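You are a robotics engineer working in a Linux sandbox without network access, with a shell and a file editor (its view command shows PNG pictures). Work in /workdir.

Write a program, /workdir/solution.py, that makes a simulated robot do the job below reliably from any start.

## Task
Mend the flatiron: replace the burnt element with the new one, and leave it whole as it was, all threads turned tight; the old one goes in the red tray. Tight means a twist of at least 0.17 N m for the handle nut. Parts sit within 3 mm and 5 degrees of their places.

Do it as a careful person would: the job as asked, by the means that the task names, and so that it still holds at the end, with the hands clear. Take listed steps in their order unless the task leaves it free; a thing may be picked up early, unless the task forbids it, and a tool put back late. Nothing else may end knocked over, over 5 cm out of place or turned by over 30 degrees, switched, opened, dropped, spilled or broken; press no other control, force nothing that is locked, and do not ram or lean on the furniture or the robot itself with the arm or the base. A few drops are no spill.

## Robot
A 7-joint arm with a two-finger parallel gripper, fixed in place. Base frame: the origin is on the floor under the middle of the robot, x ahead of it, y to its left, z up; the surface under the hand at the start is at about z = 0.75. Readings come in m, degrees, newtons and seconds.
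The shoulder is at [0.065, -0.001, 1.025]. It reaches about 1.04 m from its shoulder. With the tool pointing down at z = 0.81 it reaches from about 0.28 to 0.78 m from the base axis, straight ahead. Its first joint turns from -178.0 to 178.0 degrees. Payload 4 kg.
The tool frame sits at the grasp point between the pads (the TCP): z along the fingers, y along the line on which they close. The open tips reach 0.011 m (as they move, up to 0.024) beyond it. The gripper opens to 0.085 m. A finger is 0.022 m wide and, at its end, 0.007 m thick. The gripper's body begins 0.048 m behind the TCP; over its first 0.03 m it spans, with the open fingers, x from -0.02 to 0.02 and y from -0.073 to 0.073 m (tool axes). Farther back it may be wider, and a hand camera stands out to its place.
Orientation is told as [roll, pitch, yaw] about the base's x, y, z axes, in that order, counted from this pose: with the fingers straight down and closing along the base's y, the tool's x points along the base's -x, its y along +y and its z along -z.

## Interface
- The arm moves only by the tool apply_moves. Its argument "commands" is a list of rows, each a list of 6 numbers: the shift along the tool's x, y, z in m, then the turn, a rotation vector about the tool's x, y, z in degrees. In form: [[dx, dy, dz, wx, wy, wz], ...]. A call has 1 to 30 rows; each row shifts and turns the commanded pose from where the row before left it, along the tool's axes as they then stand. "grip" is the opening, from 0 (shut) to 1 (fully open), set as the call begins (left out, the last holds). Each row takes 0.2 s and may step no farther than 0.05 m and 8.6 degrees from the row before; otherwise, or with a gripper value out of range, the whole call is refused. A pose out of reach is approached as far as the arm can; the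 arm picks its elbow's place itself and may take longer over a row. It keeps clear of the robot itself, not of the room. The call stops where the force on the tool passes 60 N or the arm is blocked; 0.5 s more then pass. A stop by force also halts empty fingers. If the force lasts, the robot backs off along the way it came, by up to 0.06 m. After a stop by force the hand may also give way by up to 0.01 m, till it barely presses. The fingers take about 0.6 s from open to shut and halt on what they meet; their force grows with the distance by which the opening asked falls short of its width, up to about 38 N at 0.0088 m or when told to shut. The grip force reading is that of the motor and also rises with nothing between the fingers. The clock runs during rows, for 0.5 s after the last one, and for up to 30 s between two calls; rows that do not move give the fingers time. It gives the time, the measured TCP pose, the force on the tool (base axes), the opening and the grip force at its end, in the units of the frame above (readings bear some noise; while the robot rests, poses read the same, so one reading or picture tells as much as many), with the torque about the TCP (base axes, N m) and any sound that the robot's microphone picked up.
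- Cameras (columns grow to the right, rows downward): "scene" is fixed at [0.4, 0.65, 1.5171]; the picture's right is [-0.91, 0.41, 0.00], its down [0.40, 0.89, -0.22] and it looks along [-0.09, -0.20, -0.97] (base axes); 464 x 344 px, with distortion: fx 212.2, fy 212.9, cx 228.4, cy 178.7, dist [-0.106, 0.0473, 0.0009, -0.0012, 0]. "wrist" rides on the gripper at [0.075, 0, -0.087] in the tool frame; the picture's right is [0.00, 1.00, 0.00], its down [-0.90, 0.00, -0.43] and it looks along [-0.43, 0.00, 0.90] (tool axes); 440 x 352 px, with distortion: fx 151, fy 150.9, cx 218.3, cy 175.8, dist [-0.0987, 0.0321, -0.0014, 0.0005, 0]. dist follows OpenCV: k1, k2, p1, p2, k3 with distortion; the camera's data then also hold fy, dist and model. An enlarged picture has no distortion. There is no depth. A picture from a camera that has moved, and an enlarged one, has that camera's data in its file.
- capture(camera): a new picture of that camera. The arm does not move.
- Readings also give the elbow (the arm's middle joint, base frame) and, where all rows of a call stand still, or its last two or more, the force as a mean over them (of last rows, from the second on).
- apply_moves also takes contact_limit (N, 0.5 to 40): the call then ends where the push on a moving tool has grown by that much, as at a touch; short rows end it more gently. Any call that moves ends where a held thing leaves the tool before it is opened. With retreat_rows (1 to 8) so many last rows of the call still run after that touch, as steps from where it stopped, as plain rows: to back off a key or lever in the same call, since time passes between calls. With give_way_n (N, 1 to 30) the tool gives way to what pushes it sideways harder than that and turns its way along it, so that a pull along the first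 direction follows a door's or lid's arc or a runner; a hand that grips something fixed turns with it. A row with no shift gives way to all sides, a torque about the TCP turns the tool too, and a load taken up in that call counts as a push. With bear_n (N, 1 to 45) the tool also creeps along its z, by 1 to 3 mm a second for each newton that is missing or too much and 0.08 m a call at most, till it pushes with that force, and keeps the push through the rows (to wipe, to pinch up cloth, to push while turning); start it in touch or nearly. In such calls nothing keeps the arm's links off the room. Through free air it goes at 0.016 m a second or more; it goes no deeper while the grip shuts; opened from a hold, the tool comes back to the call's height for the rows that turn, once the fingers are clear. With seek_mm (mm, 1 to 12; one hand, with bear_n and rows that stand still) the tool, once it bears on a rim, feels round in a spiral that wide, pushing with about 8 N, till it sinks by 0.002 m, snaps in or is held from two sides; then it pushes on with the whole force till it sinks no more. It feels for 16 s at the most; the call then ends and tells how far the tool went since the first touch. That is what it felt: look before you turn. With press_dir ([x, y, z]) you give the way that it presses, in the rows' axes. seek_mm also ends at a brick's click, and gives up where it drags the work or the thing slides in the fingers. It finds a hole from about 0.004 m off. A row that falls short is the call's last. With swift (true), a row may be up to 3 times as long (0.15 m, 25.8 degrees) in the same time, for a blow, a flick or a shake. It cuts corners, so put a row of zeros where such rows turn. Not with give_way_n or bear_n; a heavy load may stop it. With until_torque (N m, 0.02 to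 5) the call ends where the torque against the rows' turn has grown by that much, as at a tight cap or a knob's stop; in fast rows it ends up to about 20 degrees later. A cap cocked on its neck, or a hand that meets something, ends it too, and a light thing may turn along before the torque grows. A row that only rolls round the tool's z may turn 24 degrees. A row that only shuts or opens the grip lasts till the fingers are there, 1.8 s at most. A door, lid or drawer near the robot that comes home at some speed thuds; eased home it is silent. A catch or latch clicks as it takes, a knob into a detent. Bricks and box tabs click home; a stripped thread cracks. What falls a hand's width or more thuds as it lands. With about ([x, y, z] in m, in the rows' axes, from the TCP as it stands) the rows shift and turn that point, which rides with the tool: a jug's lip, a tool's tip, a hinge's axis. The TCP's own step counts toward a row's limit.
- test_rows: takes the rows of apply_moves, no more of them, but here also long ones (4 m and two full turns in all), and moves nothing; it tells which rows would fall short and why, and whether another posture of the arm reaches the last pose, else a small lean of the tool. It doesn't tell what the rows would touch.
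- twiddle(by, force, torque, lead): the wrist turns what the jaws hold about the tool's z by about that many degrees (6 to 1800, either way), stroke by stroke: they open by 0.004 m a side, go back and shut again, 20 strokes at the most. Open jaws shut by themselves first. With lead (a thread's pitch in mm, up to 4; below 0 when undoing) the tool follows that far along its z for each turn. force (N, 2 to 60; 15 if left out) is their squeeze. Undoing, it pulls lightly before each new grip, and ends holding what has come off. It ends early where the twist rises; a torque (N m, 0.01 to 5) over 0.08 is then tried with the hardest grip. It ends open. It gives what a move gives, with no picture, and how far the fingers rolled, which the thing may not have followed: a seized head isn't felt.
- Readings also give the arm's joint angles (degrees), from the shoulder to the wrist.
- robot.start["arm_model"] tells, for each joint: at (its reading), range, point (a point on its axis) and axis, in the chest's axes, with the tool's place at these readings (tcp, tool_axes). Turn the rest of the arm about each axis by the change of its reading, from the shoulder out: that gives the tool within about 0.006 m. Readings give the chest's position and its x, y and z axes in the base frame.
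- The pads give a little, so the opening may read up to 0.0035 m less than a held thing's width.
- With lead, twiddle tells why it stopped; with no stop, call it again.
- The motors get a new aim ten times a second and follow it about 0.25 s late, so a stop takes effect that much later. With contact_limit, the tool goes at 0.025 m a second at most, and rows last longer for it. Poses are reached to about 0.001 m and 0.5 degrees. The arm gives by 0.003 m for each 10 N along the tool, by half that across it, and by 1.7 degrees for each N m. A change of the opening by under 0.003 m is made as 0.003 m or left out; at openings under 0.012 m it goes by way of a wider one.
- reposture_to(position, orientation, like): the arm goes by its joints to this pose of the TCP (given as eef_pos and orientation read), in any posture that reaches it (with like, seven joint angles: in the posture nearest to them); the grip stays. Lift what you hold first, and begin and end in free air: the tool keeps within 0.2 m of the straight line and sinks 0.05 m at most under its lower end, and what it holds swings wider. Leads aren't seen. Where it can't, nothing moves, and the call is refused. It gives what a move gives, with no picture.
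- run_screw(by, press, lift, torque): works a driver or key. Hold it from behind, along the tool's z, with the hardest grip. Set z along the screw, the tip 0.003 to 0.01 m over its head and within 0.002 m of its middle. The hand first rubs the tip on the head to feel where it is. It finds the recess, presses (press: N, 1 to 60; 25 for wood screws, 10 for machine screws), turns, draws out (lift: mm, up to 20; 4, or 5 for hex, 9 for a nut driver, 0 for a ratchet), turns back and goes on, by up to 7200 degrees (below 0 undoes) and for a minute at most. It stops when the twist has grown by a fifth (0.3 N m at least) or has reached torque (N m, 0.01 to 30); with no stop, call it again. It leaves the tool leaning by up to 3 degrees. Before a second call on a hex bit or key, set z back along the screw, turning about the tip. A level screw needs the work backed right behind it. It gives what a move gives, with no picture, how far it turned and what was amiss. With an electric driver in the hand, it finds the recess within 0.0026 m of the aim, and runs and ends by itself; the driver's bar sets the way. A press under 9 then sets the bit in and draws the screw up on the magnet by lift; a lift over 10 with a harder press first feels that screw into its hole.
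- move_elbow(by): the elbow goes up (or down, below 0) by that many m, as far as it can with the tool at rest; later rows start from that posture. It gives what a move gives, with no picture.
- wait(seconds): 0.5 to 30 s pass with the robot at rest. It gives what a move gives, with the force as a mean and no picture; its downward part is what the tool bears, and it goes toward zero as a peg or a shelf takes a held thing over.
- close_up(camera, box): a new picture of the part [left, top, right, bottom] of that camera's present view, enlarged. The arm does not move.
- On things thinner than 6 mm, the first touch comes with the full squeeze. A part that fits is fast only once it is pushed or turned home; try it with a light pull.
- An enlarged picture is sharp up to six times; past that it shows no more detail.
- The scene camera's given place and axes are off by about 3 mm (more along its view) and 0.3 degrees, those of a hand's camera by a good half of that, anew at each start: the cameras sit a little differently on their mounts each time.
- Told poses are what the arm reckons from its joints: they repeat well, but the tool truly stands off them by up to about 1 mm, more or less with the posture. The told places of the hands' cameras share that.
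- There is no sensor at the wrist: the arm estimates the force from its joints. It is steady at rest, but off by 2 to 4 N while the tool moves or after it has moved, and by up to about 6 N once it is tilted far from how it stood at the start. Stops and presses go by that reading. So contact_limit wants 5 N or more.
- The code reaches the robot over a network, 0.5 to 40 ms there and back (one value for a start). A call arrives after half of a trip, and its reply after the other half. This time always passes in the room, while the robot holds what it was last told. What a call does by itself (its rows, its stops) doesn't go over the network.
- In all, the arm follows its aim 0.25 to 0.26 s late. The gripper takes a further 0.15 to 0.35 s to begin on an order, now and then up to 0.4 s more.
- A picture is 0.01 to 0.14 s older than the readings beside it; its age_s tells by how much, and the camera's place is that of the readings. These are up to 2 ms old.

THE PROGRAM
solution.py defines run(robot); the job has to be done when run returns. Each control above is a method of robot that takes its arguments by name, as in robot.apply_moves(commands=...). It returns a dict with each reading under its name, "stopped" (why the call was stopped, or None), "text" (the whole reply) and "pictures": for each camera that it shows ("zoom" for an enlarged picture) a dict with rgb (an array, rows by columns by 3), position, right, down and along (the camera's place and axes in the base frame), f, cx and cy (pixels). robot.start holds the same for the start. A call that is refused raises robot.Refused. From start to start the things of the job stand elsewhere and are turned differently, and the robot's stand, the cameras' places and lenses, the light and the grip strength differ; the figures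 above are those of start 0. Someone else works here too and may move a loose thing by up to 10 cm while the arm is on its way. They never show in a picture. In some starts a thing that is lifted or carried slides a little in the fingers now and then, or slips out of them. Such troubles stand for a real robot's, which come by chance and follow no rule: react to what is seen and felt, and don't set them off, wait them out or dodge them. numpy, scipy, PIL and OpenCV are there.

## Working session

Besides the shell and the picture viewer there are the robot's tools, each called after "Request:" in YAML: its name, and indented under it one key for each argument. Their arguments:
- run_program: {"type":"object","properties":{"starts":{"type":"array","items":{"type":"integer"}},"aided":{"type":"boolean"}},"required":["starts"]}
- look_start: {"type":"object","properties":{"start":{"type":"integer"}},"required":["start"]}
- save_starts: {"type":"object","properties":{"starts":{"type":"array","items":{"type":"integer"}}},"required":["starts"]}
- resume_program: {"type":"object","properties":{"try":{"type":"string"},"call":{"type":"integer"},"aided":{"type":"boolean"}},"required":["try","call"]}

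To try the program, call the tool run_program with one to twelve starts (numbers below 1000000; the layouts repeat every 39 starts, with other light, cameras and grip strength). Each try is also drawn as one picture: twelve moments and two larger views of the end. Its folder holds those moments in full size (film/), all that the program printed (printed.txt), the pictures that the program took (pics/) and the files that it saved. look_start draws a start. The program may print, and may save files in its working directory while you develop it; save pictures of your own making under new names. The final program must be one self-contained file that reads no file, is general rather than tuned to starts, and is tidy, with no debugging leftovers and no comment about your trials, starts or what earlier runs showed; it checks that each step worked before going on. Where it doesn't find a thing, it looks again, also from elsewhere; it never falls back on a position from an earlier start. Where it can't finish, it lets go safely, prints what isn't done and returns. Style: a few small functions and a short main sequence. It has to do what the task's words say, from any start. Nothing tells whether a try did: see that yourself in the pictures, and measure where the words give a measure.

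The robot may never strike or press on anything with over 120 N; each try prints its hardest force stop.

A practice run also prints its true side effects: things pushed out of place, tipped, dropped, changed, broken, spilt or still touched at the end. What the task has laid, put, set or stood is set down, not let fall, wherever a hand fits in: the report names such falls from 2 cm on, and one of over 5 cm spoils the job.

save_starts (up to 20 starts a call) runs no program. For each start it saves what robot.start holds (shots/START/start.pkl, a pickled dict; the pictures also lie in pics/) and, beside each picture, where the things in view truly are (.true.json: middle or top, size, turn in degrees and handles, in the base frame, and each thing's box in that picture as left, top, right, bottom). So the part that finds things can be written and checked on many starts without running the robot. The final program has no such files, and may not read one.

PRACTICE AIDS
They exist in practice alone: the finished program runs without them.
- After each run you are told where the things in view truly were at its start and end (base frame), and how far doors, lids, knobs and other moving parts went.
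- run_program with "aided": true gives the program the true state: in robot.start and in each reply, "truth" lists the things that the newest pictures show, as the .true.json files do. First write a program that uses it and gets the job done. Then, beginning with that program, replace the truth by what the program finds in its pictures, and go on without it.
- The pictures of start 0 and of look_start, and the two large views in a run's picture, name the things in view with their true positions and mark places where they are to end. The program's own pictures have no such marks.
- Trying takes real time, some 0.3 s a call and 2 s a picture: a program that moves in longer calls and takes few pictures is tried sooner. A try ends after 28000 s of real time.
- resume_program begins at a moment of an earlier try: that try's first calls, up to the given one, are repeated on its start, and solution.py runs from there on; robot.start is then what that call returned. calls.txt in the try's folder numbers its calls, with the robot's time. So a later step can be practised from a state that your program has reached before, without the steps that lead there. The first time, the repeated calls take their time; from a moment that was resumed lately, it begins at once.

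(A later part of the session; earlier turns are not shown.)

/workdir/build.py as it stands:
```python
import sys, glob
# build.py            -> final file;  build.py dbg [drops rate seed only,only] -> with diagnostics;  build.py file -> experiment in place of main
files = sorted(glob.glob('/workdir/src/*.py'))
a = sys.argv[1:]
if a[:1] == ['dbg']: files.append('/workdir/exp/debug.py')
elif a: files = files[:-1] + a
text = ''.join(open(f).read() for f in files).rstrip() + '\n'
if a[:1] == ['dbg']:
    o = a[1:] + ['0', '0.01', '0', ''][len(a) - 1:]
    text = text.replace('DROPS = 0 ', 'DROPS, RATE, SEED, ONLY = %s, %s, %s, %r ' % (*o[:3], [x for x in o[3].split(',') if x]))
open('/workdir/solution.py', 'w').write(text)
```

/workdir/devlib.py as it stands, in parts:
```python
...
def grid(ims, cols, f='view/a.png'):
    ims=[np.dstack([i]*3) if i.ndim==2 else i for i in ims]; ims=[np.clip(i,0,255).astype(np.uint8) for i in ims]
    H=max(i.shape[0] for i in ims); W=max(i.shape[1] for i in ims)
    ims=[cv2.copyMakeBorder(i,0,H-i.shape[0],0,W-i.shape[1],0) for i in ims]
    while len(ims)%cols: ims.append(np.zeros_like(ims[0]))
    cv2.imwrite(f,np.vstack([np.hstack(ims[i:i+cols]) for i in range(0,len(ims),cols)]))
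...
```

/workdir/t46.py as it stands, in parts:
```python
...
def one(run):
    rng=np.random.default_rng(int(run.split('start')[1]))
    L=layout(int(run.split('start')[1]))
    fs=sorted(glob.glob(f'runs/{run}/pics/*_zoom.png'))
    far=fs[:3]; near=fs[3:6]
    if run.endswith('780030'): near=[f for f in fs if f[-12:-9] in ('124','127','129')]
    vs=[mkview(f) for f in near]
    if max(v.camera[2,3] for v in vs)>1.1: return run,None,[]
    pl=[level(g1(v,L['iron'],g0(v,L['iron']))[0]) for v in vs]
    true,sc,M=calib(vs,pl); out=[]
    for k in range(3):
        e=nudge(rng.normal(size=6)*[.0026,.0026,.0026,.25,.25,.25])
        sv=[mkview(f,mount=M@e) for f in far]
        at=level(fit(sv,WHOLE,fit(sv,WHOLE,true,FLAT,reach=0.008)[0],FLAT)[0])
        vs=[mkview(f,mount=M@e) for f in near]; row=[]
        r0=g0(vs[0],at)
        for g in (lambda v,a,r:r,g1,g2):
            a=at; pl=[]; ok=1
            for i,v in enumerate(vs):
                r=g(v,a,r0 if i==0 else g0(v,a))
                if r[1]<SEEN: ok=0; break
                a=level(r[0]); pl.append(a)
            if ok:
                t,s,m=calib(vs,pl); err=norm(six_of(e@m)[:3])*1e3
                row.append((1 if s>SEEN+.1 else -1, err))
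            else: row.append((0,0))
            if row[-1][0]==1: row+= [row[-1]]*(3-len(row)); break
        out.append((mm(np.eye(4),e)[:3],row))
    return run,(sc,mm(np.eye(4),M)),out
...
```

Request:
run_program:
  starts: [50715,780037]
  aided: true

```text
start 50715: the program ran to its end; ended at 479 s after 260 calls; force stops 0; side effects: none; picture: runs/051_start50715/film.png
truly, at the start (base frame, m): iron soleplate middle [0.594, 0.375, 0.799], turned -154.0 degrees; iron hood middle [0.594, 0.375, 0.782], turned -154.0 degrees; iron handle middle [0.603, 0.38, 0.814], turned -154.0 degrees; new element middle [0.404, 0.456, 0.76], turned -6.0 degrees; red tray top [0.719, 0.244, 0.754], turned 126.0 degrees
truly, at the end (base frame, m): iron soleplate middle [0.553, 0.338, 0.799], turned -154.0 degrees; pressure plate middle [0.498, 0.231, 0.761], turned 140.0 degrees; iron hood middle [0.442, 0.556, 0.771], turned -170.0 degrees; iron handle middle [0.388, 0.359, 0.775], turned -40.0 degrees; new element middle [0.404, 0.456, 0.76], turned -6.0 degrees; handle nut middle [0.516, 0.485, 0.757], turned -174.0 degrees; handle nut middle [0.29, 0.414, 0.757], turned 157.0 degrees; burnt element middle [0.714, 0.242, 0.764], turned 36.0 degrees; red tray top [0.719, 0.244, 0.754], turned 126.0 degrees; red tray middle [0.719, 0.244, 0.764], turned -54.0 degrees
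the hood didn't come to rest where it should
The iron is mended.

start 780037: the program ran to its end; ended at 475 s after 256 calls; force stops 0; side effects: none; picture: runs/051_start780037/film.png
truly, at the start (base frame, m): iron soleplate middle [0.532, 0.409, 0.799], turned -87.0 degrees; iron hood middle [0.532, 0.41, 0.782], turned -87.0 degrees; iron handle middle [0.531, 0.42, 0.814], turned -87.0 degrees; new element middle [0.313, 0.492, 0.76], turned -49.0 degrees; handle nut middle [0.529, 0.466, 0.846], turned -87.0 degrees; handle nut middle [0.533, 0.374, 0.846], turned -87.0 degrees; red tray top [0.753, 0.285, 0.754], turned 136.0 degrees
truly, at the end (base frame, m): iron soleplate middle [0.532, 0.408, 0.799], turned -87.0 degrees; pressure plate middle [0.655, 0.379, 0.761], turned -170.0 degrees; iron hood middle [0.175, 0.62, 0.771], turned -60.0 degrees; iron handle middle [0.636, 0.318, 0.775], turned -170.0 degrees; new element middle [0.313, 0.492, 0.76], turned -49.0 degrees; handle nut middle [0.395, 0.396, 0.757], turned -113.0 degrees; handle nut middle [0.395, 0.462, 0.757], turned 6.0 degrees; burnt element middle [0.748, 0.281, 0.764], turned 46.0 degrees; red tray top [0.753, 0.285, 0.754], turned 136.0 degrees; red tray middle [0.753, 0.285, 0.764], turned -44.0 degrees
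the hood didn't come to rest where it should
the pressure plate didn't come to rest where it should
The iron is mended.
```

```bash
cd /workdir; python3 build.py; md5sum solution.py final_v2.py; ls runs | grep -c start3900
```

```text
69d638b8ce67b06f95da7d095adea0ef  solution.py
69d638b8ce67b06f95da7d095adea0ef  final_v2.py
0
```

Request:
run_program:
  starts: [390000,390001,390002,390003,390004,390005,390006,390007,390008,390009,390010,390011]

```text
start 390000: the program ran to its end; ended at 919 s after 561 calls; force stops 0; side effects: none; picture: runs/052_start390000/film.png
truly, at the start (base frame, m): iron soleplate middle [0.354, 0.307, 0.799], turned -142.0 degrees; iron hood middle [0.354, 0.308, 0.782], turned -142.0 degrees; iron handle middle [0.363, 0.314, 0.814], turned -142.0 degrees; new element middle [0.246, 0.514, 0.76], turned 3.0 degrees; handle nut middle [0.399, 0.342, 0.846], turned -142.0 degrees; handle nut middle [0.326, 0.286, 0.846], turned -142.0 degrees; red tray top [0.553, 0.266, 0.754], turned 134.0 degrees; red tray middle [0.553, 0.266, 0.764], turned -46.0 degrees
truly, at the end (base frame, m): iron soleplate middle [0.354, 0.308, 0.799], turned -145.0 degrees; iron hood middle [0.354, 0.309, 0.781], turned -145.0 degrees; iron handle middle [0.362, 0.315, 0.814], turned -145.0 degrees; handle nut middle [0.4, 0.341, 0.846], turned -164.0 degrees; handle nut middle [0.325, 0.288, 0.846], turned -162.0 degrees; burnt element middle [0.549, 0.263, 0.764], turned 44.0 degrees; red tray top [0.553, 0.266, 0.754], turned 134.0 degrees; red tray middle [0.553, 0.266, 0.764], turned -46.0 degrees
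the rear nut is tight at about 0.34 N m
the front nut is tight at about 0.39 N m
The iron is mended.

start 390001: the program ran to its end; ended at 1132 s after 630 calls; force stops 0; side effects: none; picture: runs/052_start390001/film.png
truly, at the start (base frame, m): iron soleplate middle [0.522, 0.309, 0.799], turned -137.0 degrees; iron hood middle [0.523, 0.309, 0.782], turned -137.0 degrees; iron handle middle [0.53, 0.317, 0.814], turned -137.0 degrees; new element middle [0.416, 0.461, 0.76], turned 175.0 degrees; handle nut middle [0.564, 0.348, 0.846], turned -137.0 degrees; handle nut middle [0.497, 0.285, 0.846], turned -137.0 degrees; red tray top [0.747, 0.283, 0.754], turned 145.0 degrees
truly, at the end (base frame, m): iron soleplate middle [0.522, 0.308, 0.799], turned -138.0 degrees; iron hood middle [0.522, 0.309, 0.781], turned -138.0 degrees; iron handle middle [0.529, 0.316, 0.814], turned -138.0 degrees; handle nut middle [0.564, 0.346, 0.846], turned 7.0 degrees; handle nut middle [0.496, 0.284, 0.846], turned -155.0 degrees; burnt element middle [0.744, 0.278, 0.764], turned 55.0 degrees; red tray top [0.747, 0.283, 0.754], turned 145.0 degrees; red tray middle [0.747, 0.283, 0.764], turned -35.0 degrees
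the arm stopped in row 17: the held thing left the tool
the arm stopped in row 5: the held thing left the tool
the rear nut is tight at about 0.39 N m
the front nut is tight at about 0.25 N m
The iron is mended.

start 390002: the program ran to its end; ended at 1024 s after 589 calls; force stops 0; side effects: none; picture: runs/052_start390002/film.png
truly, at the start (base frame, m): iron soleplate middle [0.336, 0.377, 0.799], turned 165.0 degrees; iron hood middle [0.337, 0.377, 0.782], turned 165.0 degrees; iron handle middle [0.347, 0.374, 0.814], turned 165.0 degrees; new element middle [0.075, 0.528, 0.76], turned -50.0 degrees; handle nut middle [0.391, 0.362, 0.846], turned 165.0 degrees; handle nut middle [0.302, 0.386, 0.846], turned 165.0 degrees; red tray top [0.568, 0.235, 0.754], turned 145.0 degrees; red tray middle [0.568, 0.235, 0.764], turned -35.0 degrees
truly, at the end (base frame, m): iron soleplate middle [0.337, 0.375, 0.799], turned 165.0 degrees; iron hood middle [0.337, 0.375, 0.781], turned 164.0 degrees; iron handle middle [0.348, 0.373, 0.814], turned 165.0 degrees; handle nut middle [0.392, 0.36, 0.846], turned 150.0 degrees; handle nut middle [0.303, 0.384, 0.846], turned 152.0 degrees; burnt element middle [0.565, 0.228, 0.764], turned 55.0 degrees; red tray top [0.568, 0.235, 0.754], turned 145.0 degrees; red tray middle [0.568, 0.235, 0.764], turned -35.0 degrees; upturned basket middle [0.441, 0.716, 0.786], turned 150.0 degrees; leaflet middle [0.115, 0.73, 0.874], turned -49.0 degrees
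the fingers missed the new element
the arm stopped in row 23: the held thing left the tool
the rear nut is tight at about 0.35 N m
the front nut is tight at about 0.53 N m
The iron is mended.

start 390003: the program ran to its end; ended at 957 s after 561 calls; force stops 0; side effects: none; picture: runs/052_start390003/film.png
truly, at the start (base frame, m): iron soleplate middle [0.477, 0.404, 0.799], turned -117.0 degrees; iron hood middle [0.477, 0.404, 0.782], turned -117.0 degrees; iron handle middle [0.482, 0.414, 0.814], turned -117.0 degrees; new element middle [0.294, 0.504, 0.76], turned 106.0 degrees; handle nut middle [0.503, 0.455, 0.846], turned -117.0 degrees; handle nut middle [0.461, 0.373, 0.846], turned -117.0 degrees; red tray top [0.669, 0.323, 0.754], turned 133.0 degrees; leaflet middle [0.17, 0.761, 0.874], turned -45.0 degrees
truly, at the end (base frame, m): iron soleplate middle [0.477, 0.404, 0.799], turned -118.0 degrees; iron hood middle [0.477, 0.405, 0.781], turned -118.0 degrees; iron handle middle [0.481, 0.414, 0.814], turned -118.0 degrees; handle nut middle [0.504, 0.454, 0.846], turned -142.0 degrees; handle nut middle [0.46, 0.373, 0.846], turned -143.0 degrees; burnt element middle [0.665, 0.318, 0.764], turned 43.0 degrees; red tray top [0.669, 0.323, 0.754], turned 133.0 degrees; red tray middle [0.669, 0.323, 0.764], turned -47.0 degrees; upturned basket middle [0.476, 0.752, 0.786], turned 150.0 degrees
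the rear nut is tight at about 0.23 N m
the front nut is tight at about 0.50 N m
The iron is mended.

start 390004: the program ran to its end; ended at 1079 s after 612 calls; force stops 0; side effects: none; picture: runs/052_start390004/film.png
truly, at the start (base frame, m): iron soleplate middle [0.522, 0.462, 0.799], turned -128.0 degrees; iron hood middle [0.522, 0.463, 0.782], turned -128.0 degrees; iron handle middle [0.529, 0.471, 0.814], turned -128.0 degrees; new element middle [0.315, 0.527, 0.76], turned -37.0 degrees; handle nut middle [0.557, 0.507, 0.846], turned -128.0 degrees; handle nut middle [0.5, 0.435, 0.846], turned -128.0 degrees; red tray top [0.698, 0.303, 0.754], turned 101.0 degrees
truly, at the end (base frame, m): iron soleplate middle [0.521, 0.459, 0.799], turned -128.0 degrees; iron hood middle [0.521, 0.46, 0.781], turned -129.0 degrees; iron handle middle [0.527, 0.468, 0.814], turned -129.0 degrees; handle nut middle [0.556, 0.504, 0.846], turned -134.0 degrees; handle nut middle [0.499, 0.432, 0.846], turned -142.0 degrees; burnt element middle [0.69, 0.302, 0.764], turned 10.0 degrees; red tray top [0.698, 0.303, 0.754], turned 101.0 degrees; red tray middle [0.698, 0.303, 0.764], turned -79.0 degrees; upturned basket middle [0.582, 0.787, 0.786], turned 150.0 degrees
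the fingers missed the new element
the rear nut is tight at about 0.28 N m
the front nut is tight at about 0.35 N m
The iron is mended.

start 390005: the program ran to its end; ended at 960 s after 558 calls; force stops 0; side effects: none; picture: runs/052_start390005/film.png
truly, at the start (base frame, m): iron soleplate middle [0.485, 0.429, 0.799], turned -123.0 degrees; iron hood middle [0.485, 0.43, 0.782], turned -123.0 degrees; iron handle middle [0.491, 0.439, 0.814], turned -123.0 degrees; new element middle [0.287, 0.544, 0.76], turned 62.0 degrees; handle nut middle [0.516, 0.477, 0.846], turned -123.0 degrees; handle nut middle [0.466, 0.4, 0.846], turned -123.0 degrees; red tray top [0.662, 0.326, 0.754], turned 139.0 degrees
truly, at the end (base frame, m): iron soleplate middle [0.485, 0.429, 0.799], turned -124.0 degrees; iron hood middle [0.486, 0.43, 0.781], turned -124.0 degrees; iron handle middle [0.491, 0.439, 0.814], turned -124.0 degrees; handle nut middle [0.517, 0.477, 0.846], turned -134.0 degrees; handle nut middle [0.466, 0.4, 0.846], turned -140.0 degrees; burnt element middle [0.658, 0.322, 0.764], turned 48.0 degrees; red tray top [0.662, 0.326, 0.754], turned 139.0 degrees; red tray middle [0.662, 0.326, 0.764], turned -41.0 degrees
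the rear nut is tight at about 0.34 N m
the front nut is tight at about 0.41 N m
The iron is mended.

start 390006: the program ran to its end; ended at 1030 s after 589 calls; force stops 0; side effects: none; picture: runs/052_start390006/film.png
truly, at the start (base frame, m): iron soleplate middle [0.478, 0.406, 0.799], turned -121.0 degrees; iron hood middle [0.479, 0.406, 0.782], turned -121.0 degrees; iron handle middle [0.484, 0.415, 0.814], turned -121.0 degrees; new element middle [0.331, 0.544, 0.76], turned 62.0 degrees; handle nut middle [0.508, 0.454, 0.846], turned -121.0 degrees; handle nut middle [0.46, 0.376, 0.846], turned -121.0 degrees; red tray top [0.69, 0.301, 0.754], turned 131.0 degrees
truly, at the end (base frame, m): iron soleplate middle [0.478, 0.406, 0.799], turned -122.0 degrees; iron hood middle [0.477, 0.406, 0.781], turned -122.0 degrees; iron handle middle [0.483, 0.415, 0.814], turned -122.0 degrees; handle nut middle [0.508, 0.454, 0.846], turned -143.0 degrees; handle nut middle [0.459, 0.376, 0.846], turned -140.0 degrees; burnt element middle [0.687, 0.299, 0.764], turned 40.0 degrees; red tray top [0.69, 0.301, 0.754], turned 131.0 degrees; red tray middle [0.69, 0.301, 0.764], turned -49.0 degrees
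the fingers missed the hood
the rear nut is tight at about 0.41 N m
the front nut is tight at about 0.41 N m
The iron is mended.

start 390007: the program ran to its end; ended at 934 s after 547 calls; force stops 0; side effects: none; picture: runs/052_start390007/film.png
truly, at the start (base frame, m): iron soleplate middle [0.399, 0.371, 0.799], turned 163.0 degrees; iron hood middle [0.4, 0.371, 0.782], turned 163.0 degrees; iron handle middle [0.41, 0.368, 0.814], turned 163.0 degrees; new element middle [0.197, 0.467, 0.76], turned 43.0 degrees; handle nut middle [0.454, 0.355, 0.846], turned 163.0 degrees; handle nut middle [0.366, 0.381, 0.846], turned 163.0 degrees; red tray top [0.612, 0.273, 0.754], turned 142.0 degrees; red tray middle [0.612, 0.273, 0.764], turned -38.0 degrees
truly, at the end (base frame, m): iron soleplate middle [0.399, 0.372, 0.799], turned 163.0 degrees; iron hood middle [0.4, 0.373, 0.781], turned 163.0 degrees; iron handle middle [0.41, 0.37, 0.814], turned 163.0 degrees; handle nut middle [0.454, 0.355, 0.846], turned 149.0 degrees; handle nut middle [0.366, 0.382, 0.846], turned 144.0 degrees; burnt element middle [0.609, 0.27, 0.764], turned 52.0 degrees; red tray top [0.612, 0.273, 0.754], turned 142.0 degrees; red tray middle [0.612, 0.273, 0.764], turned -38.0 degrees; upturned basket middle [0.441, 0.717, 0.786], turned 150.0 degrees
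the rear nut is tight at about 0.38 N m
the front nut is tight at about 0.45 N m
The iron is mended.

start 390008: the program ran to its end; ended at 1158 s after 640 calls; force stops 0; side effects: none; picture: runs/052_start390008/film.png
truly, at the start (base frame, m): iron soleplate middle [0.521, 0.454, 0.799], turned -133.0 degrees; iron hood middle [0.522, 0.454, 0.782], turned -133.0 degrees; iron handle middle [0.529, 0.462, 0.814], turned -133.0 degrees; new element middle [0.288, 0.431, 0.76], turned 148.0 degrees; handle nut middle [0.56, 0.496, 0.846], turned -133.0 degrees; handle nut middle [0.498, 0.428, 0.846], turned -133.0 degrees; red tray top [0.673, 0.26, 0.754], turned 151.0 degrees
truly, at the end (base frame, m): iron soleplate middle [0.521, 0.453, 0.799], turned -133.0 degrees; iron hood middle [0.521, 0.454, 0.781], turned -133.0 degrees; iron handle middle [0.528, 0.461, 0.814], turned -133.0 degrees; handle nut middle [0.56, 0.495, 0.846], turned -130.0 degrees; handle nut middle [0.498, 0.427, 0.846], turned -143.0 degrees; burnt element middle [0.671, 0.258, 0.764], turned 61.0 degrees; red tray top [0.673, 0.26, 0.754], turned 151.0 degrees; red tray middle [0.673, 0.26, 0.764], turned -29.0 degrees; leaflet middle [0.301, 0.669, 0.874], turned -41.0 degrees; upturned basket middle [0.582, 0.716, 0.786], turned 150.0 degrees
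the fingers missed the pressure plate
the rear nut is tight at about 0.37 N m
the front nut is tight at about 0.28 N m
The iron is mended.

start 390009: the program ran to its end; ended at 981 s after 561 calls; force stops 0; side effects: none; picture: runs/052_start390009/film.png
truly, at the start (base frame, m): iron soleplate middle [0.457, 0.483, 0.799], turned -169.0 degrees; iron hood middle [0.457, 0.483, 0.782], turned -169.0 degrees; iron handle middle [0.467, 0.485, 0.814], turned -169.0 degrees; new element middle [0.304, 0.585, 0.76], turned 62.0 degrees; handle nut middle [0.512, 0.494, 0.846], turned -169.0 degrees; handle nut middle [0.422, 0.477, 0.846], turned -169.0 degrees; red tray top [0.603, 0.325, 0.754], turned 129.0 degrees; red tray middle [0.603, 0.325, 0.764], turned -51.0 degrees
truly, at the end (base frame, m): iron soleplate middle [0.456, 0.483, 0.799], turned -169.0 degrees; iron hood middle [0.457, 0.483, 0.781], turned -169.0 degrees; iron handle middle [0.467, 0.486, 0.814], turned -169.0 degrees; handle nut middle [0.512, 0.494, 0.846], turned 167.0 degrees; handle nut middle [0.422, 0.477, 0.846], turned 172.0 degrees; burnt element middle [0.6, 0.322, 0.764], turned 39.0 degrees; red tray top [0.603, 0.325, 0.754], turned 129.0 degrees; red tray middle [0.603, 0.325, 0.764], turned -51.0 degrees; upturned basket middle [0.476, 0.823, 0.786], turned 150.0 degrees
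the rear nut is tight at about 0.39 N m
the front nut is tight at about 0.60 N m
The iron is mended.

start 390010: the program ran to its end; ended at 979 s after 555 calls; force stops 0; side effects: none; picture: runs/052_start390010/film.png
truly, at the start (base frame, m): iron soleplate middle [0.474, 0.509, 0.799], turned -102.0 degrees; iron hood middle [0.474, 0.509, 0.782], turned -102.0 degrees; iron handle middle [0.476, 0.52, 0.814], turned -102.0 degrees; new element middle [0.343, 0.657, 0.76], turned 15.0 degrees; handle nut middle [0.485, 0.565, 0.846], turned -102.0 degrees; handle nut middle [0.466, 0.475, 0.846], turned -102.0 degrees; red tray top [0.655, 0.34, 0.754], turned 136.0 degrees; red tray middle [0.655, 0.34, 0.764], turned -44.0 degrees
truly, at the end (base frame, m): iron soleplate middle [0.472, 0.507, 0.799], turned -102.0 degrees; iron hood middle [0.473, 0.508, 0.781], turned -102.0 degrees; iron handle middle [0.474, 0.518, 0.814], turned -102.0 degrees; handle nut middle [0.484, 0.563, 0.846], turned -95.0 degrees; handle nut middle [0.465, 0.473, 0.846], turned -111.0 degrees; burnt element middle [0.651, 0.336, 0.764], turned 46.0 degrees; red tray top [0.655, 0.34, 0.754], turned 136.0 degrees; red tray middle [0.655, 0.34, 0.764], turned -44.0 degrees
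the rear nut is tight at about 0.44 N m
the front nut is tight at about 0.51 N m
The iron is mended.

start 390011: the program ran to its end; ended at 976 s after 582 calls; force stops 0; side effects: none; picture: runs/052_start390011/film.png
truly, at the start (base frame, m): iron soleplate middle [0.534, 0.438, 0.799], turned -144.0 degrees; iron hood middle [0.534, 0.438, 0.782], turned -144.0 degrees; iron handle middle [0.543, 0.444, 0.814], turned -144.0 degrees; new element middle [0.359, 0.574, 0.76], turned 52.0 degrees; handle nut middle [0.58, 0.472, 0.846], turned -144.0 degrees; handle nut middle [0.506, 0.417, 0.846], turned -144.0 degrees; red tray top [0.671, 0.31, 0.754], turned 147.0 degrees; leaflet middle [0.163, 0.746, 0.874], turned -50.0 degrees
truly, at the end (base frame, m): iron soleplate middle [0.531, 0.437, 0.799], turned -144.0 degrees; iron hood middle [0.531, 0.438, 0.781], turned -144.0 degrees; iron handle middle [0.54, 0.443, 0.814], turned -144.0 degrees; handle nut middle [0.577, 0.471, 0.846], turned -160.0 degrees; handle nut middle [0.503, 0.416, 0.846], turned -166.0 degrees; burnt element middle [0.668, 0.306, 0.764], turned 57.0 degrees; red tray top [0.671, 0.31, 0.754], turned 147.0 degrees; red tray middle [0.671, 0.31, 0.764], turned -33.0 degrees; upturned basket middle [0.512, 0.787, 0.786], turned 150.0 degrees
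the rear nut is tight at about 0.32 N m
the front nut is tight at about 0.42 N m
The iron is mended.
```

Request:
run_program:
  starts: [390012,390013,390014,390015,390016,390017,390018,390019,390020,390021,390022,390023]

```text
start 390012: the program ran to its end; ended at 959 s after 564 calls; force stops 0; side effects: none; picture: runs/053_start390012/film.png
truly, at the start (base frame, m): iron soleplate middle [0.429, 0.438, 0.799], turned -173.0 degrees; iron hood middle [0.429, 0.438, 0.782], turned -173.0 degrees; iron handle middle [0.44, 0.439, 0.814], turned -173.0 degrees; new element middle [0.309, 0.558, 0.76], turned 50.0 degrees; handle nut middle [0.485, 0.444, 0.846], turned -173.0 degrees; handle nut middle [0.394, 0.434, 0.846], turned -173.0 degrees; red tray top [0.531, 0.231, 0.754], turned 123.0 degrees; leaflet middle [0.114, 0.791, 0.874], turned -43.0 degrees
truly, at the end (base frame, m): iron soleplate middle [0.43, 0.437, 0.799], turned -173.0 degrees; iron hood middle [0.431, 0.438, 0.781], turned -174.0 degrees; iron handle middle [0.441, 0.44, 0.814], turned -174.0 degrees; handle nut middle [0.486, 0.444, 0.846], turned 176.0 degrees; handle nut middle [0.395, 0.433, 0.846], turned 177.0 degrees; burnt element middle [0.526, 0.229, 0.764], turned 33.0 degrees; red tray top [0.531, 0.231, 0.754], turned 123.0 degrees; red tray middle [0.531, 0.231, 0.764], turned -57.0 degrees; upturned basket middle [0.441, 0.787, 0.786], turned 150.0 degrees
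the rear nut is tight at about 0.40 N m
the front nut is tight at about 0.39 N m
The iron is mended.

start 390013: the program ran to its end; ended at 988 s after 587 calls; force stops 0; side effects: none; picture: runs/053_start390013/film.png
truly, at the start (base frame, m): iron soleplate middle [0.558, 0.433, 0.799], turned -168.0 degrees; iron hood middle [0.559, 0.433, 0.782], turned -168.0 degrees; iron handle middle [0.569, 0.435, 0.814], turned -168.0 degrees; new element middle [0.377, 0.537, 0.76], turned -51.0 degrees; handle nut middle [0.614, 0.445, 0.846], turned -168.0 degrees; handle nut middle [0.524, 0.426, 0.846], turned -168.0 degrees; red tray top [0.78, 0.327, 0.754], turned 143.0 degrees
truly, at the end (base frame, m): iron soleplate middle [0.557, 0.432, 0.799], turned -169.0 degrees; iron hood middle [0.557, 0.432, 0.781], turned -169.0 degrees; iron handle middle [0.567, 0.434, 0.814], turned -169.0 degrees; handle nut middle [0.612, 0.443, 0.846], turned 171.0 degrees; handle nut middle [0.522, 0.425, 0.846], turned 180.0 degrees; burnt element middle [0.777, 0.323, 0.764], turned 53.0 degrees; red tray top [0.78, 0.327, 0.754], turned 143.0 degrees; red tray middle [0.78, 0.327, 0.764], turned -37.0 degrees
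the rear nut is tight at about 0.34 N m
the front nut is tight at about 0.48 N m
The iron is mended.

start 390014: the program ran to its end; ended at 961 s after 562 calls; force stops 0; side effects: none; picture: runs/053_start390014/film.png
truly, at the start (base frame, m): iron soleplate middle [0.45, 0.443, 0.799], turned -173.0 degrees; iron hood middle [0.451, 0.443, 0.782], turned -173.0 degrees; iron handle middle [0.461, 0.445, 0.814], turned -173.0 degrees; new element middle [0.169, 0.477, 0.76], turned 167.0 degrees; handle nut middle [0.507, 0.45, 0.846], turned -173.0 degrees; handle nut middle [0.415, 0.439, 0.846], turned -173.0 degrees; red tray top [0.592, 0.256, 0.754], turned 131.0 degrees; red tray middle [0.592, 0.256, 0.764], turned -49.0 degrees
truly, at the end (base frame, m): iron soleplate middle [0.45, 0.444, 0.799], turned -173.0 degrees; iron hood middle [0.451, 0.444, 0.781], turned -173.0 degrees; iron handle middle [0.461, 0.445, 0.814], turned -174.0 degrees; handle nut middle [0.507, 0.45, 0.846], turned 161.0 degrees; handle nut middle [0.415, 0.44, 0.846], turned 172.0 degrees; burnt element middle [0.588, 0.254, 0.764], turned 41.0 degrees; red tray top [0.592, 0.256, 0.754], turned 131.0 degrees; red tray middle [0.592, 0.256, 0.764], turned -49.0 degrees; upturned basket middle [0.476, 0.752, 0.786], turned 150.0 degrees
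the rear nut is tight at about 0.27 N m
the front nut is tight at about 0.39 N m
The iron is mended.

start 390015: the program ran to its end; ended at 1041 s after 605 calls; force stops 0; side effects: none; picture: runs/053_start390015/film.png
truly, at the start (base frame, m): iron soleplate middle [0.594, 0.375, 0.799], turned -154.0 degrees; iron hood middle [0.594, 0.375, 0.782], turned -154.0 degrees; iron handle middle [0.603, 0.38, 0.814], turned -154.0 degrees; new element middle [0.404, 0.456, 0.76], turned -6.0 degrees; handle nut middle [0.645, 0.4, 0.846], turned -154.0 degrees; handle nut middle [0.562, 0.36, 0.846], turned -154.0 degrees; red tray top [0.719, 0.244, 0.754], turned 126.0 degrees
truly, at the end (base frame, m): iron soleplate middle [0.591, 0.373, 0.799], turned -154.0 degrees; iron hood middle [0.591, 0.374, 0.781], turned -154.0 degrees; iron handle middle [0.601, 0.378, 0.814], turned -154.0 degrees; handle nut middle [0.642, 0.398, 0.846], turned 9.0 degrees; handle nut middle [0.56, 0.357, 0.846], turned -170.0 degrees; burnt element middle [0.713, 0.241, 0.764], turned 36.0 degrees; red tray top [0.719, 0.244, 0.754], turned 126.0 degrees; red tray middle [0.719, 0.244, 0.764], turned -54.0 degrees; upturned basket middle [0.582, 0.716, 0.786], turned 150.0 degrees
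the arm stopped in row 1: the held thing left the tool
the rear nut is tight at about 0.27 N m
the front nut is tight at about 0.23 N m
The iron is mended.

start 390016: the program ran to its end; ended at 1263 s after 746 calls; force stops 0; side effects: none; picture: runs/053_start390016/film.png
truly, at the start (base frame, m): iron soleplate middle [0.51, 0.432, 0.799], turned -141.0 degrees; iron hood middle [0.51, 0.432, 0.782], turned -141.0 degrees; iron handle middle [0.518, 0.438, 0.814], turned -141.0 degrees; new element middle [0.282, 0.572, 0.76], turned -43.0 degrees; handle nut middle [0.554, 0.467, 0.846], turned -141.0 degrees; handle nut middle [0.483, 0.41, 0.846], turned -141.0 degrees; red tray top [0.636, 0.321, 0.754], turned 126.0 degrees; leaflet middle [0.276, 0.797, 0.874], turned -45.0 degrees
truly, at the end (base frame, m): iron soleplate middle [0.511, 0.428, 0.799], turned -141.0 degrees; iron hood middle [0.511, 0.429, 0.781], turned -142.0 degrees; iron handle middle [0.519, 0.435, 0.814], turned -141.0 degrees; handle nut middle [0.555, 0.464, 0.846], turned -157.0 degrees; handle nut middle [0.483, 0.406, 0.846], turned 28.0 degrees; burnt element middle [0.63, 0.317, 0.764], turned 36.0 degrees; red tray top [0.636, 0.321, 0.754], turned 126.0 degrees; red tray middle [0.636, 0.321, 0.764], turned -54.0 degrees
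the rear nut is tight at about 0.32 N m
the front nut is tight at about 0.24 N m
the front nut isn't on its seat
the front nut is tight at about 0.54 N m
The iron is mended.

start 390017: the program ran to its end; ended at 959 s after 547 calls; force stops 0; side effects: none; picture: runs/053_start390017/film.png
truly, at the start (base frame, m): iron soleplate middle [0.5, 0.418, 0.799], turned -107.0 degrees; iron hood middle [0.5, 0.419, 0.782], turned -107.0 degrees; iron handle middle [0.503, 0.429, 0.814], turned -107.0 degrees; new element middle [0.201, 0.549, 0.76], turned 117.0 degrees; handle nut middle [0.516, 0.473, 0.846], turned -107.0 degrees; handle nut middle [0.49, 0.385, 0.846], turned -107.0 degrees; red tray top [0.714, 0.281, 0.754], turned 122.0 degrees
truly, at the end (base frame, m): iron soleplate middle [0.498, 0.417, 0.799], turned -108.0 degrees; iron hood middle [0.498, 0.418, 0.781], turned -108.0 degrees; iron handle middle [0.501, 0.427, 0.814], turned -108.0 degrees; handle nut middle [0.516, 0.471, 0.846], turned -113.0 degrees; handle nut middle [0.487, 0.384, 0.846], turned -133.0 degrees; burnt element middle [0.71, 0.279, 0.764], turned 32.0 degrees; red tray top [0.714, 0.281, 0.754], turned 122.0 degrees; red tray middle [0.714, 0.281, 0.764], turned -58.0 degrees; upturned basket middle [0.547, 0.752, 0.786], turned 150.0 degrees
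the rear nut is tight at about 0.39 N m
the front nut is tight at about 0.29 N m
The iron is mended.

start 390018: the program ran to its end; ended at 1108 s after 686 calls; force stops 0; side effects: none; picture: runs/053_start390018/film.png
truly, at the start (base frame, m): iron soleplate middle [0.507, 0.419, 0.799], turned -126.0 degrees; iron hood middle [0.507, 0.419, 0.782], turned -126.0 degrees; iron handle middle [0.514, 0.428, 0.814], turned -126.0 degrees; new element middle [0.297, 0.544, 0.76], turned -39.0 degrees; handle nut middle [0.541, 0.465, 0.846], turned -126.0 degrees; handle nut middle [0.487, 0.391, 0.846], turned -126.0 degrees; red tray top [0.654, 0.293, 0.754], turned 130.0 degrees
truly, at the end (base frame, m): iron soleplate middle [0.504, 0.418, 0.799], turned -126.0 degrees; iron hood middle [0.505, 0.42, 0.781], turned -126.0 degrees; iron handle middle [0.51, 0.427, 0.814], turned -126.0 degrees; handle nut middle [0.538, 0.464, 0.846], turned -134.0 degrees; handle nut middle [0.484, 0.39, 0.846], turned 159.0 degrees; burnt element middle [0.651, 0.291, 0.764], turned 40.0 degrees; red tray top [0.654, 0.293, 0.754], turned 130.0 degrees; red tray middle [0.654, 0.293, 0.764], turned -50.0 degrees
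the rear nut is tight at about 0.49 N m
the fingers missed the front nut
the front nut is tight at about 0.44 N m
The iron is mended.

start 390019: the program ran to its end; ended at 1006 s after 588 calls; force stops 0; side effects: none; picture: runs/053_start390019/film.png
truly, at the start (base frame, m): iron soleplate middle [0.574, 0.419, 0.799], turned -128.0 degrees; iron hood middle [0.574, 0.419, 0.782], turned -128.0 degrees; iron handle middle [0.581, 0.427, 0.814], turned -128.0 degrees; new element middle [0.46, 0.533, 0.76], turned 15.0 degrees; handle nut middle [0.609, 0.464, 0.846], turned -128.0 degrees; handle nut middle [0.553, 0.391, 0.846], turned -128.0 degrees; red tray top [0.743, 0.321, 0.754], turned 114.0 degrees; leaflet middle [0.288, 0.724, 0.874], turned -54.0 degrees
truly, at the end (base frame, m): iron soleplate middle [0.574, 0.415, 0.799], turned -128.0 degrees; iron hood middle [0.575, 0.415, 0.781], turned -128.0 degrees; iron handle middle [0.58, 0.424, 0.814], turned -128.0 degrees; handle nut middle [0.609, 0.46, 0.846], turned -147.0 degrees; handle nut middle [0.553, 0.387, 0.846], turned -149.0 degrees; burnt element middle [0.74, 0.319, 0.764], turned 24.0 degrees; red tray top [0.743, 0.321, 0.754], turned 114.0 degrees; red tray middle [0.743, 0.321, 0.764], turned -66.0 degrees
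the rear nut is tight at about 0.39 N m
the front nut is tight at about 0.41 N m
The iron is mended.

start 390020: the program ran to its end; ended at 969 s after 568 calls; force stops 0; side effects: none; picture: runs/053_start390020/film.png
truly, at the start (base frame, m): iron soleplate middle [0.516, 0.267, 0.799], turned -121.0 degrees; iron hood middle [0.516, 0.267, 0.782], turned -121.0 degrees; iron handle middle [0.521, 0.276, 0.814], turned -121.0 degrees; new element middle [0.345, 0.345, 0.76], turned 3.0 degrees; handle nut middle [0.545, 0.316, 0.846], turned -121.0 degrees; handle nut middle [0.498, 0.237, 0.846], turned -121.0 degrees; red tray top [0.716, 0.183, 0.754], turned 113.0 degrees; leaflet middle [0.244, 0.608, 0.874], turned -44.0 degrees
truly, at the end (base frame, m): iron soleplate middle [0.516, 0.267, 0.799], turned -121.0 degrees; iron hood middle [0.516, 0.268, 0.781], turned -121.0 degrees; iron handle middle [0.521, 0.276, 0.814], turned -122.0 degrees; handle nut middle [0.546, 0.316, 0.846], turned -128.0 degrees; handle nut middle [0.498, 0.237, 0.846], turned -112.0 degrees; burnt element middle [0.711, 0.18, 0.764], turned 23.0 degrees; red tray top [0.716, 0.183, 0.754], turned 113.0 degrees; red tray middle [0.716, 0.183, 0.764], turned -67.0 degrees; upturned basket middle [0.547, 0.61, 0.786], turned 150.0 degrees
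the rear nut is tight at about 0.45 N m
the fingers missed the front nut
the front nut is tight at about 0.30 N m
The iron is mended.

start 390021: the program ran to its end; ended at 976 s after 577 calls; force stops 0; side effects: none; picture: runs/053_start390021/film.png
truly, at the start (base frame, m): iron soleplate middle [0.467, 0.237, 0.799], turned -164.0 degrees; iron hood middle [0.468, 0.237, 0.782], turned -164.0 degrees; iron handle middle [0.478, 0.24, 0.814], turned -164.0 degrees; new element middle [0.165, 0.43, 0.76], turned 126.0 degrees; handle nut middle [0.522, 0.253, 0.846], turned -164.0 degrees; handle nut middle [0.434, 0.227, 0.846], turned -164.0 degrees; red tray top [0.707, 0.145, 0.754], turned 136.0 degrees; leaflet middle [0.266, 0.576, 0.874], turned -45.0 degrees
truly, at the end (base frame, m): iron soleplate middle [0.467, 0.238, 0.799], turned -165.0 degrees; iron hood middle [0.467, 0.239, 0.781], turned -165.0 degrees; iron handle middle [0.477, 0.242, 0.814], turned -165.0 degrees; handle nut middle [0.522, 0.253, 0.846], turned -170.0 degrees; handle nut middle [0.433, 0.23, 0.846], turned 25.0 degrees; burnt element middle [0.701, 0.142, 0.764], turned 47.0 degrees; red tray top [0.707, 0.145, 0.754], turned 136.0 degrees; red tray middle [0.707, 0.145, 0.764], turned -44.0 degrees; leaflet middle [0.266, 0.576, 0.874], turned -45.0 degrees
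the arm stopped in row 1: the held thing left the tool
the rear nut is tight at about 0.46 N m
the front nut is tight at about 0.35 N m
The iron is mended.

start 390022: the program ran to its end; ended at 960 s after 561 calls; force stops 0; side effects: none; picture: runs/053_start390022/film.png
truly, at the start (base frame, m): iron soleplate middle [0.452, 0.437, 0.799], turned -104.0 degrees; iron hood middle [0.453, 0.438, 0.782], turned -104.0 degrees; iron handle middle [0.455, 0.448, 0.814], turned -104.0 degrees; new element middle [0.388, 0.684, 0.76], turned 113.0 degrees; handle nut middle [0.466, 0.492, 0.846], turned -104.0 degrees; handle nut middle [0.444, 0.403, 0.846], turned -104.0 degrees; red tray top [0.661, 0.336, 0.754], turned 139.0 degrees
truly, at the end (base frame, m): iron soleplate middle [0.452, 0.437, 0.799], turned -106.0 degrees; iron hood middle [0.452, 0.437, 0.781], turned -106.0 degrees; iron handle middle [0.454, 0.447, 0.814], turned -106.0 degrees; handle nut middle [0.468, 0.491, 0.846], turned -104.0 degrees; handle nut middle [0.443, 0.403, 0.846], turned -119.0 degrees; burnt element middle [0.657, 0.333, 0.764], turned 49.0 degrees; red tray top [0.661, 0.336, 0.754], turned 139.0 degrees; red tray middle [0.661, 0.336, 0.764], turned -41.0 degrees
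the rear nut is tight at about 0.38 N m
the front nut is tight at about 0.37 N m
The iron is mended.

start 390023: the program ran to its end; ended at 951 s after 551 calls; force stops 0; side effects: none; picture: runs/053_start390023/film.png
truly, at the start (base frame, m): iron soleplate middle [0.505, 0.385, 0.799], turned -172.0 degrees; iron hood middle [0.505, 0.385, 0.782], turned -172.0 degrees; iron handle middle [0.516, 0.386, 0.814], turned -172.0 degrees; new element middle [0.212, 0.555, 0.76], turned -34.0 degrees; handle nut middle [0.561, 0.393, 0.846], turned -172.0 degrees; handle nut middle [0.47, 0.38, 0.846], turned -172.0 degrees; red tray top [0.69, 0.294, 0.754], turned 136.0 degrees
truly, at the end (base frame, m): iron soleplate middle [0.502, 0.385, 0.799], turned -173.0 degrees; iron hood middle [0.504, 0.386, 0.781], turned -173.0 degrees; iron handle middle [0.513, 0.388, 0.814], turned -173.0 degrees; handle nut middle [0.559, 0.393, 0.846], turned 166.0 degrees; handle nut middle [0.468, 0.381, 0.846], turned 175.0 degrees; burnt element middle [0.685, 0.289, 0.764], turned 46.0 degrees; red tray top [0.69, 0.294, 0.754], turned 136.0 degrees; red tray middle [0.69, 0.294, 0.764], turned -44.0 degrees; upturned basket middle [0.547, 0.752, 0.786], turned 150.0 degrees
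the rear nut is tight at about 0.33 N m
the front nut is tight at about 0.26 N m
The iron is mended.
```

```bash
cd /workdir; cat > t48.py <<'EOF'
from devlib import *
ims=[]
for run in sys.argv[1:]:
    fs=sorted(glob.glob(f'runs/{run}/pics/*_zoom.png'), key=lambda f:int(os.path.basename(f).split('_')[0]))
    for f in fs[-1:]:
        im=cv2.imread(f); cv2.putText(im,run[9:]+' '+os.path.basename(f)[:4],(3,14),0,.5,(0,255,255)); ims.append(im)
grid(ims,3)
EOF
python3 t48.py 052_start390001 053_start390015 053_start390016 053_start390018 053_start390021 053_start390022; ls runs/053_start390016/pics/*png | xargs -n1 basename | sort -n | tail -22 | tr '\n' ' '
```

```text
370_zoom.png 373_zoom.png 378_zoom.png 381_zoom.png 387_zoom.png 389_zoom.png 391_zoom.png 501_zoom.png 503_zoom.png 510_zoom.png 512_zoom.png 514_zoom.png 609_zoom.png 611_zoom.png 613_zoom.png 615_zoom.png 692_zoom.png 694_zoom.png 696_zoom.png 791_zoom.png 793_zoom.png 803_zoom.png 
```

View /workdir/view/a.png

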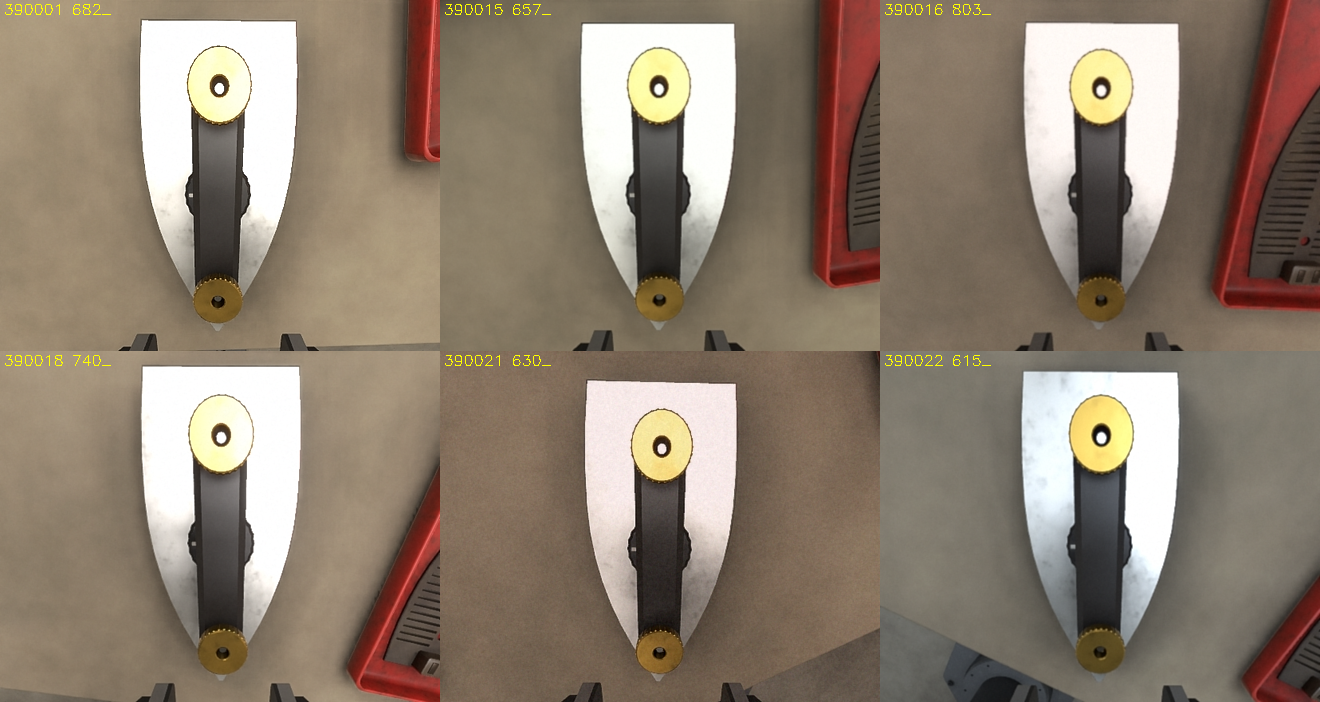

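```bash
cd /workdir; python3 - <<'EOF'
from devlib import *
ims=[]
for n in (512,514,609,611,615,696):
    f=f'runs/053_start390016/pics/{n}_zoom.png'
    im=cv2.imread(f); cv2.putText(im,str(n),(3,14),0,.5,(0,255,255)); ims.append(im)
grid(ims,3)
EOF
awk '$1>=460 && $1<=575' runs/053_start390016/calls.txt | tr '\n' ';' | sed 's/ s apply_moves//g'
```

```text
460 801.1 s close_up;461 806.5;462 806.5 s close_up;463 807.8;464 807.8 s close_up;465 808.6;466 810.4;467 817.0;468 819.5;469 820.7;470 821.5;471 823.0;472 823.7;473 828.3;474 829.6;475 832.6;476 834.6;477 835.3;478 838.4;479 839.5;480 842.5;481 844.4;482 845.2;483 848.9;484 850.0;485 853.2;486 855.5;487 856.2;488 859.4;489 860.5;490 863.5;491 865.4;492 866.1;493 869.2;494 870.5;495 873.5;496 874.7;497 875.4;498 878.5;499 879.8;500 882.8;501 884.2;502 884.9;503 887.9;504 889.0;505 892.0;506 893.9;507 894.7;508 897.8;509 898.9;510 901.9;511 903.7;512 904.4;513 907.5;514 908.6;515 911.6;516 913.6;517 914.3;518 917.5;519 918.6;520 919.3;521 920.0;522 920.7;523 921.5;524 922.2;525 922.9;526 923.6;527 924.3;528 925.1;529 925.8;530 926.5;531 927.2;532 927.9;533 928.7;534 929.4;535 930.1;536 930.8;537 931.5;538 932.2;539 933.0;540 933.7;541 934.5;542 935.2;543 936.0;544 936.7;545 937.4;546 938.1;547 938.8;548 939.5;549 940.3;550 941.0;551 941.7;552 942.8;553 944.0;554 945.1;555 948.4;556 948.5 s close_up;557 950.6;558 950.7 s close_up;559 952.4;560 952.4 s close_up;561 954.2;562 954.2 s close_up;563 962.9;564 963.6;565 968.1;566 969.5;567 973.3;568 974.5;569 975.7;570 978.7;571 979.4;572 980.5;573 983.5;574 984.8;575 985.9;
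```

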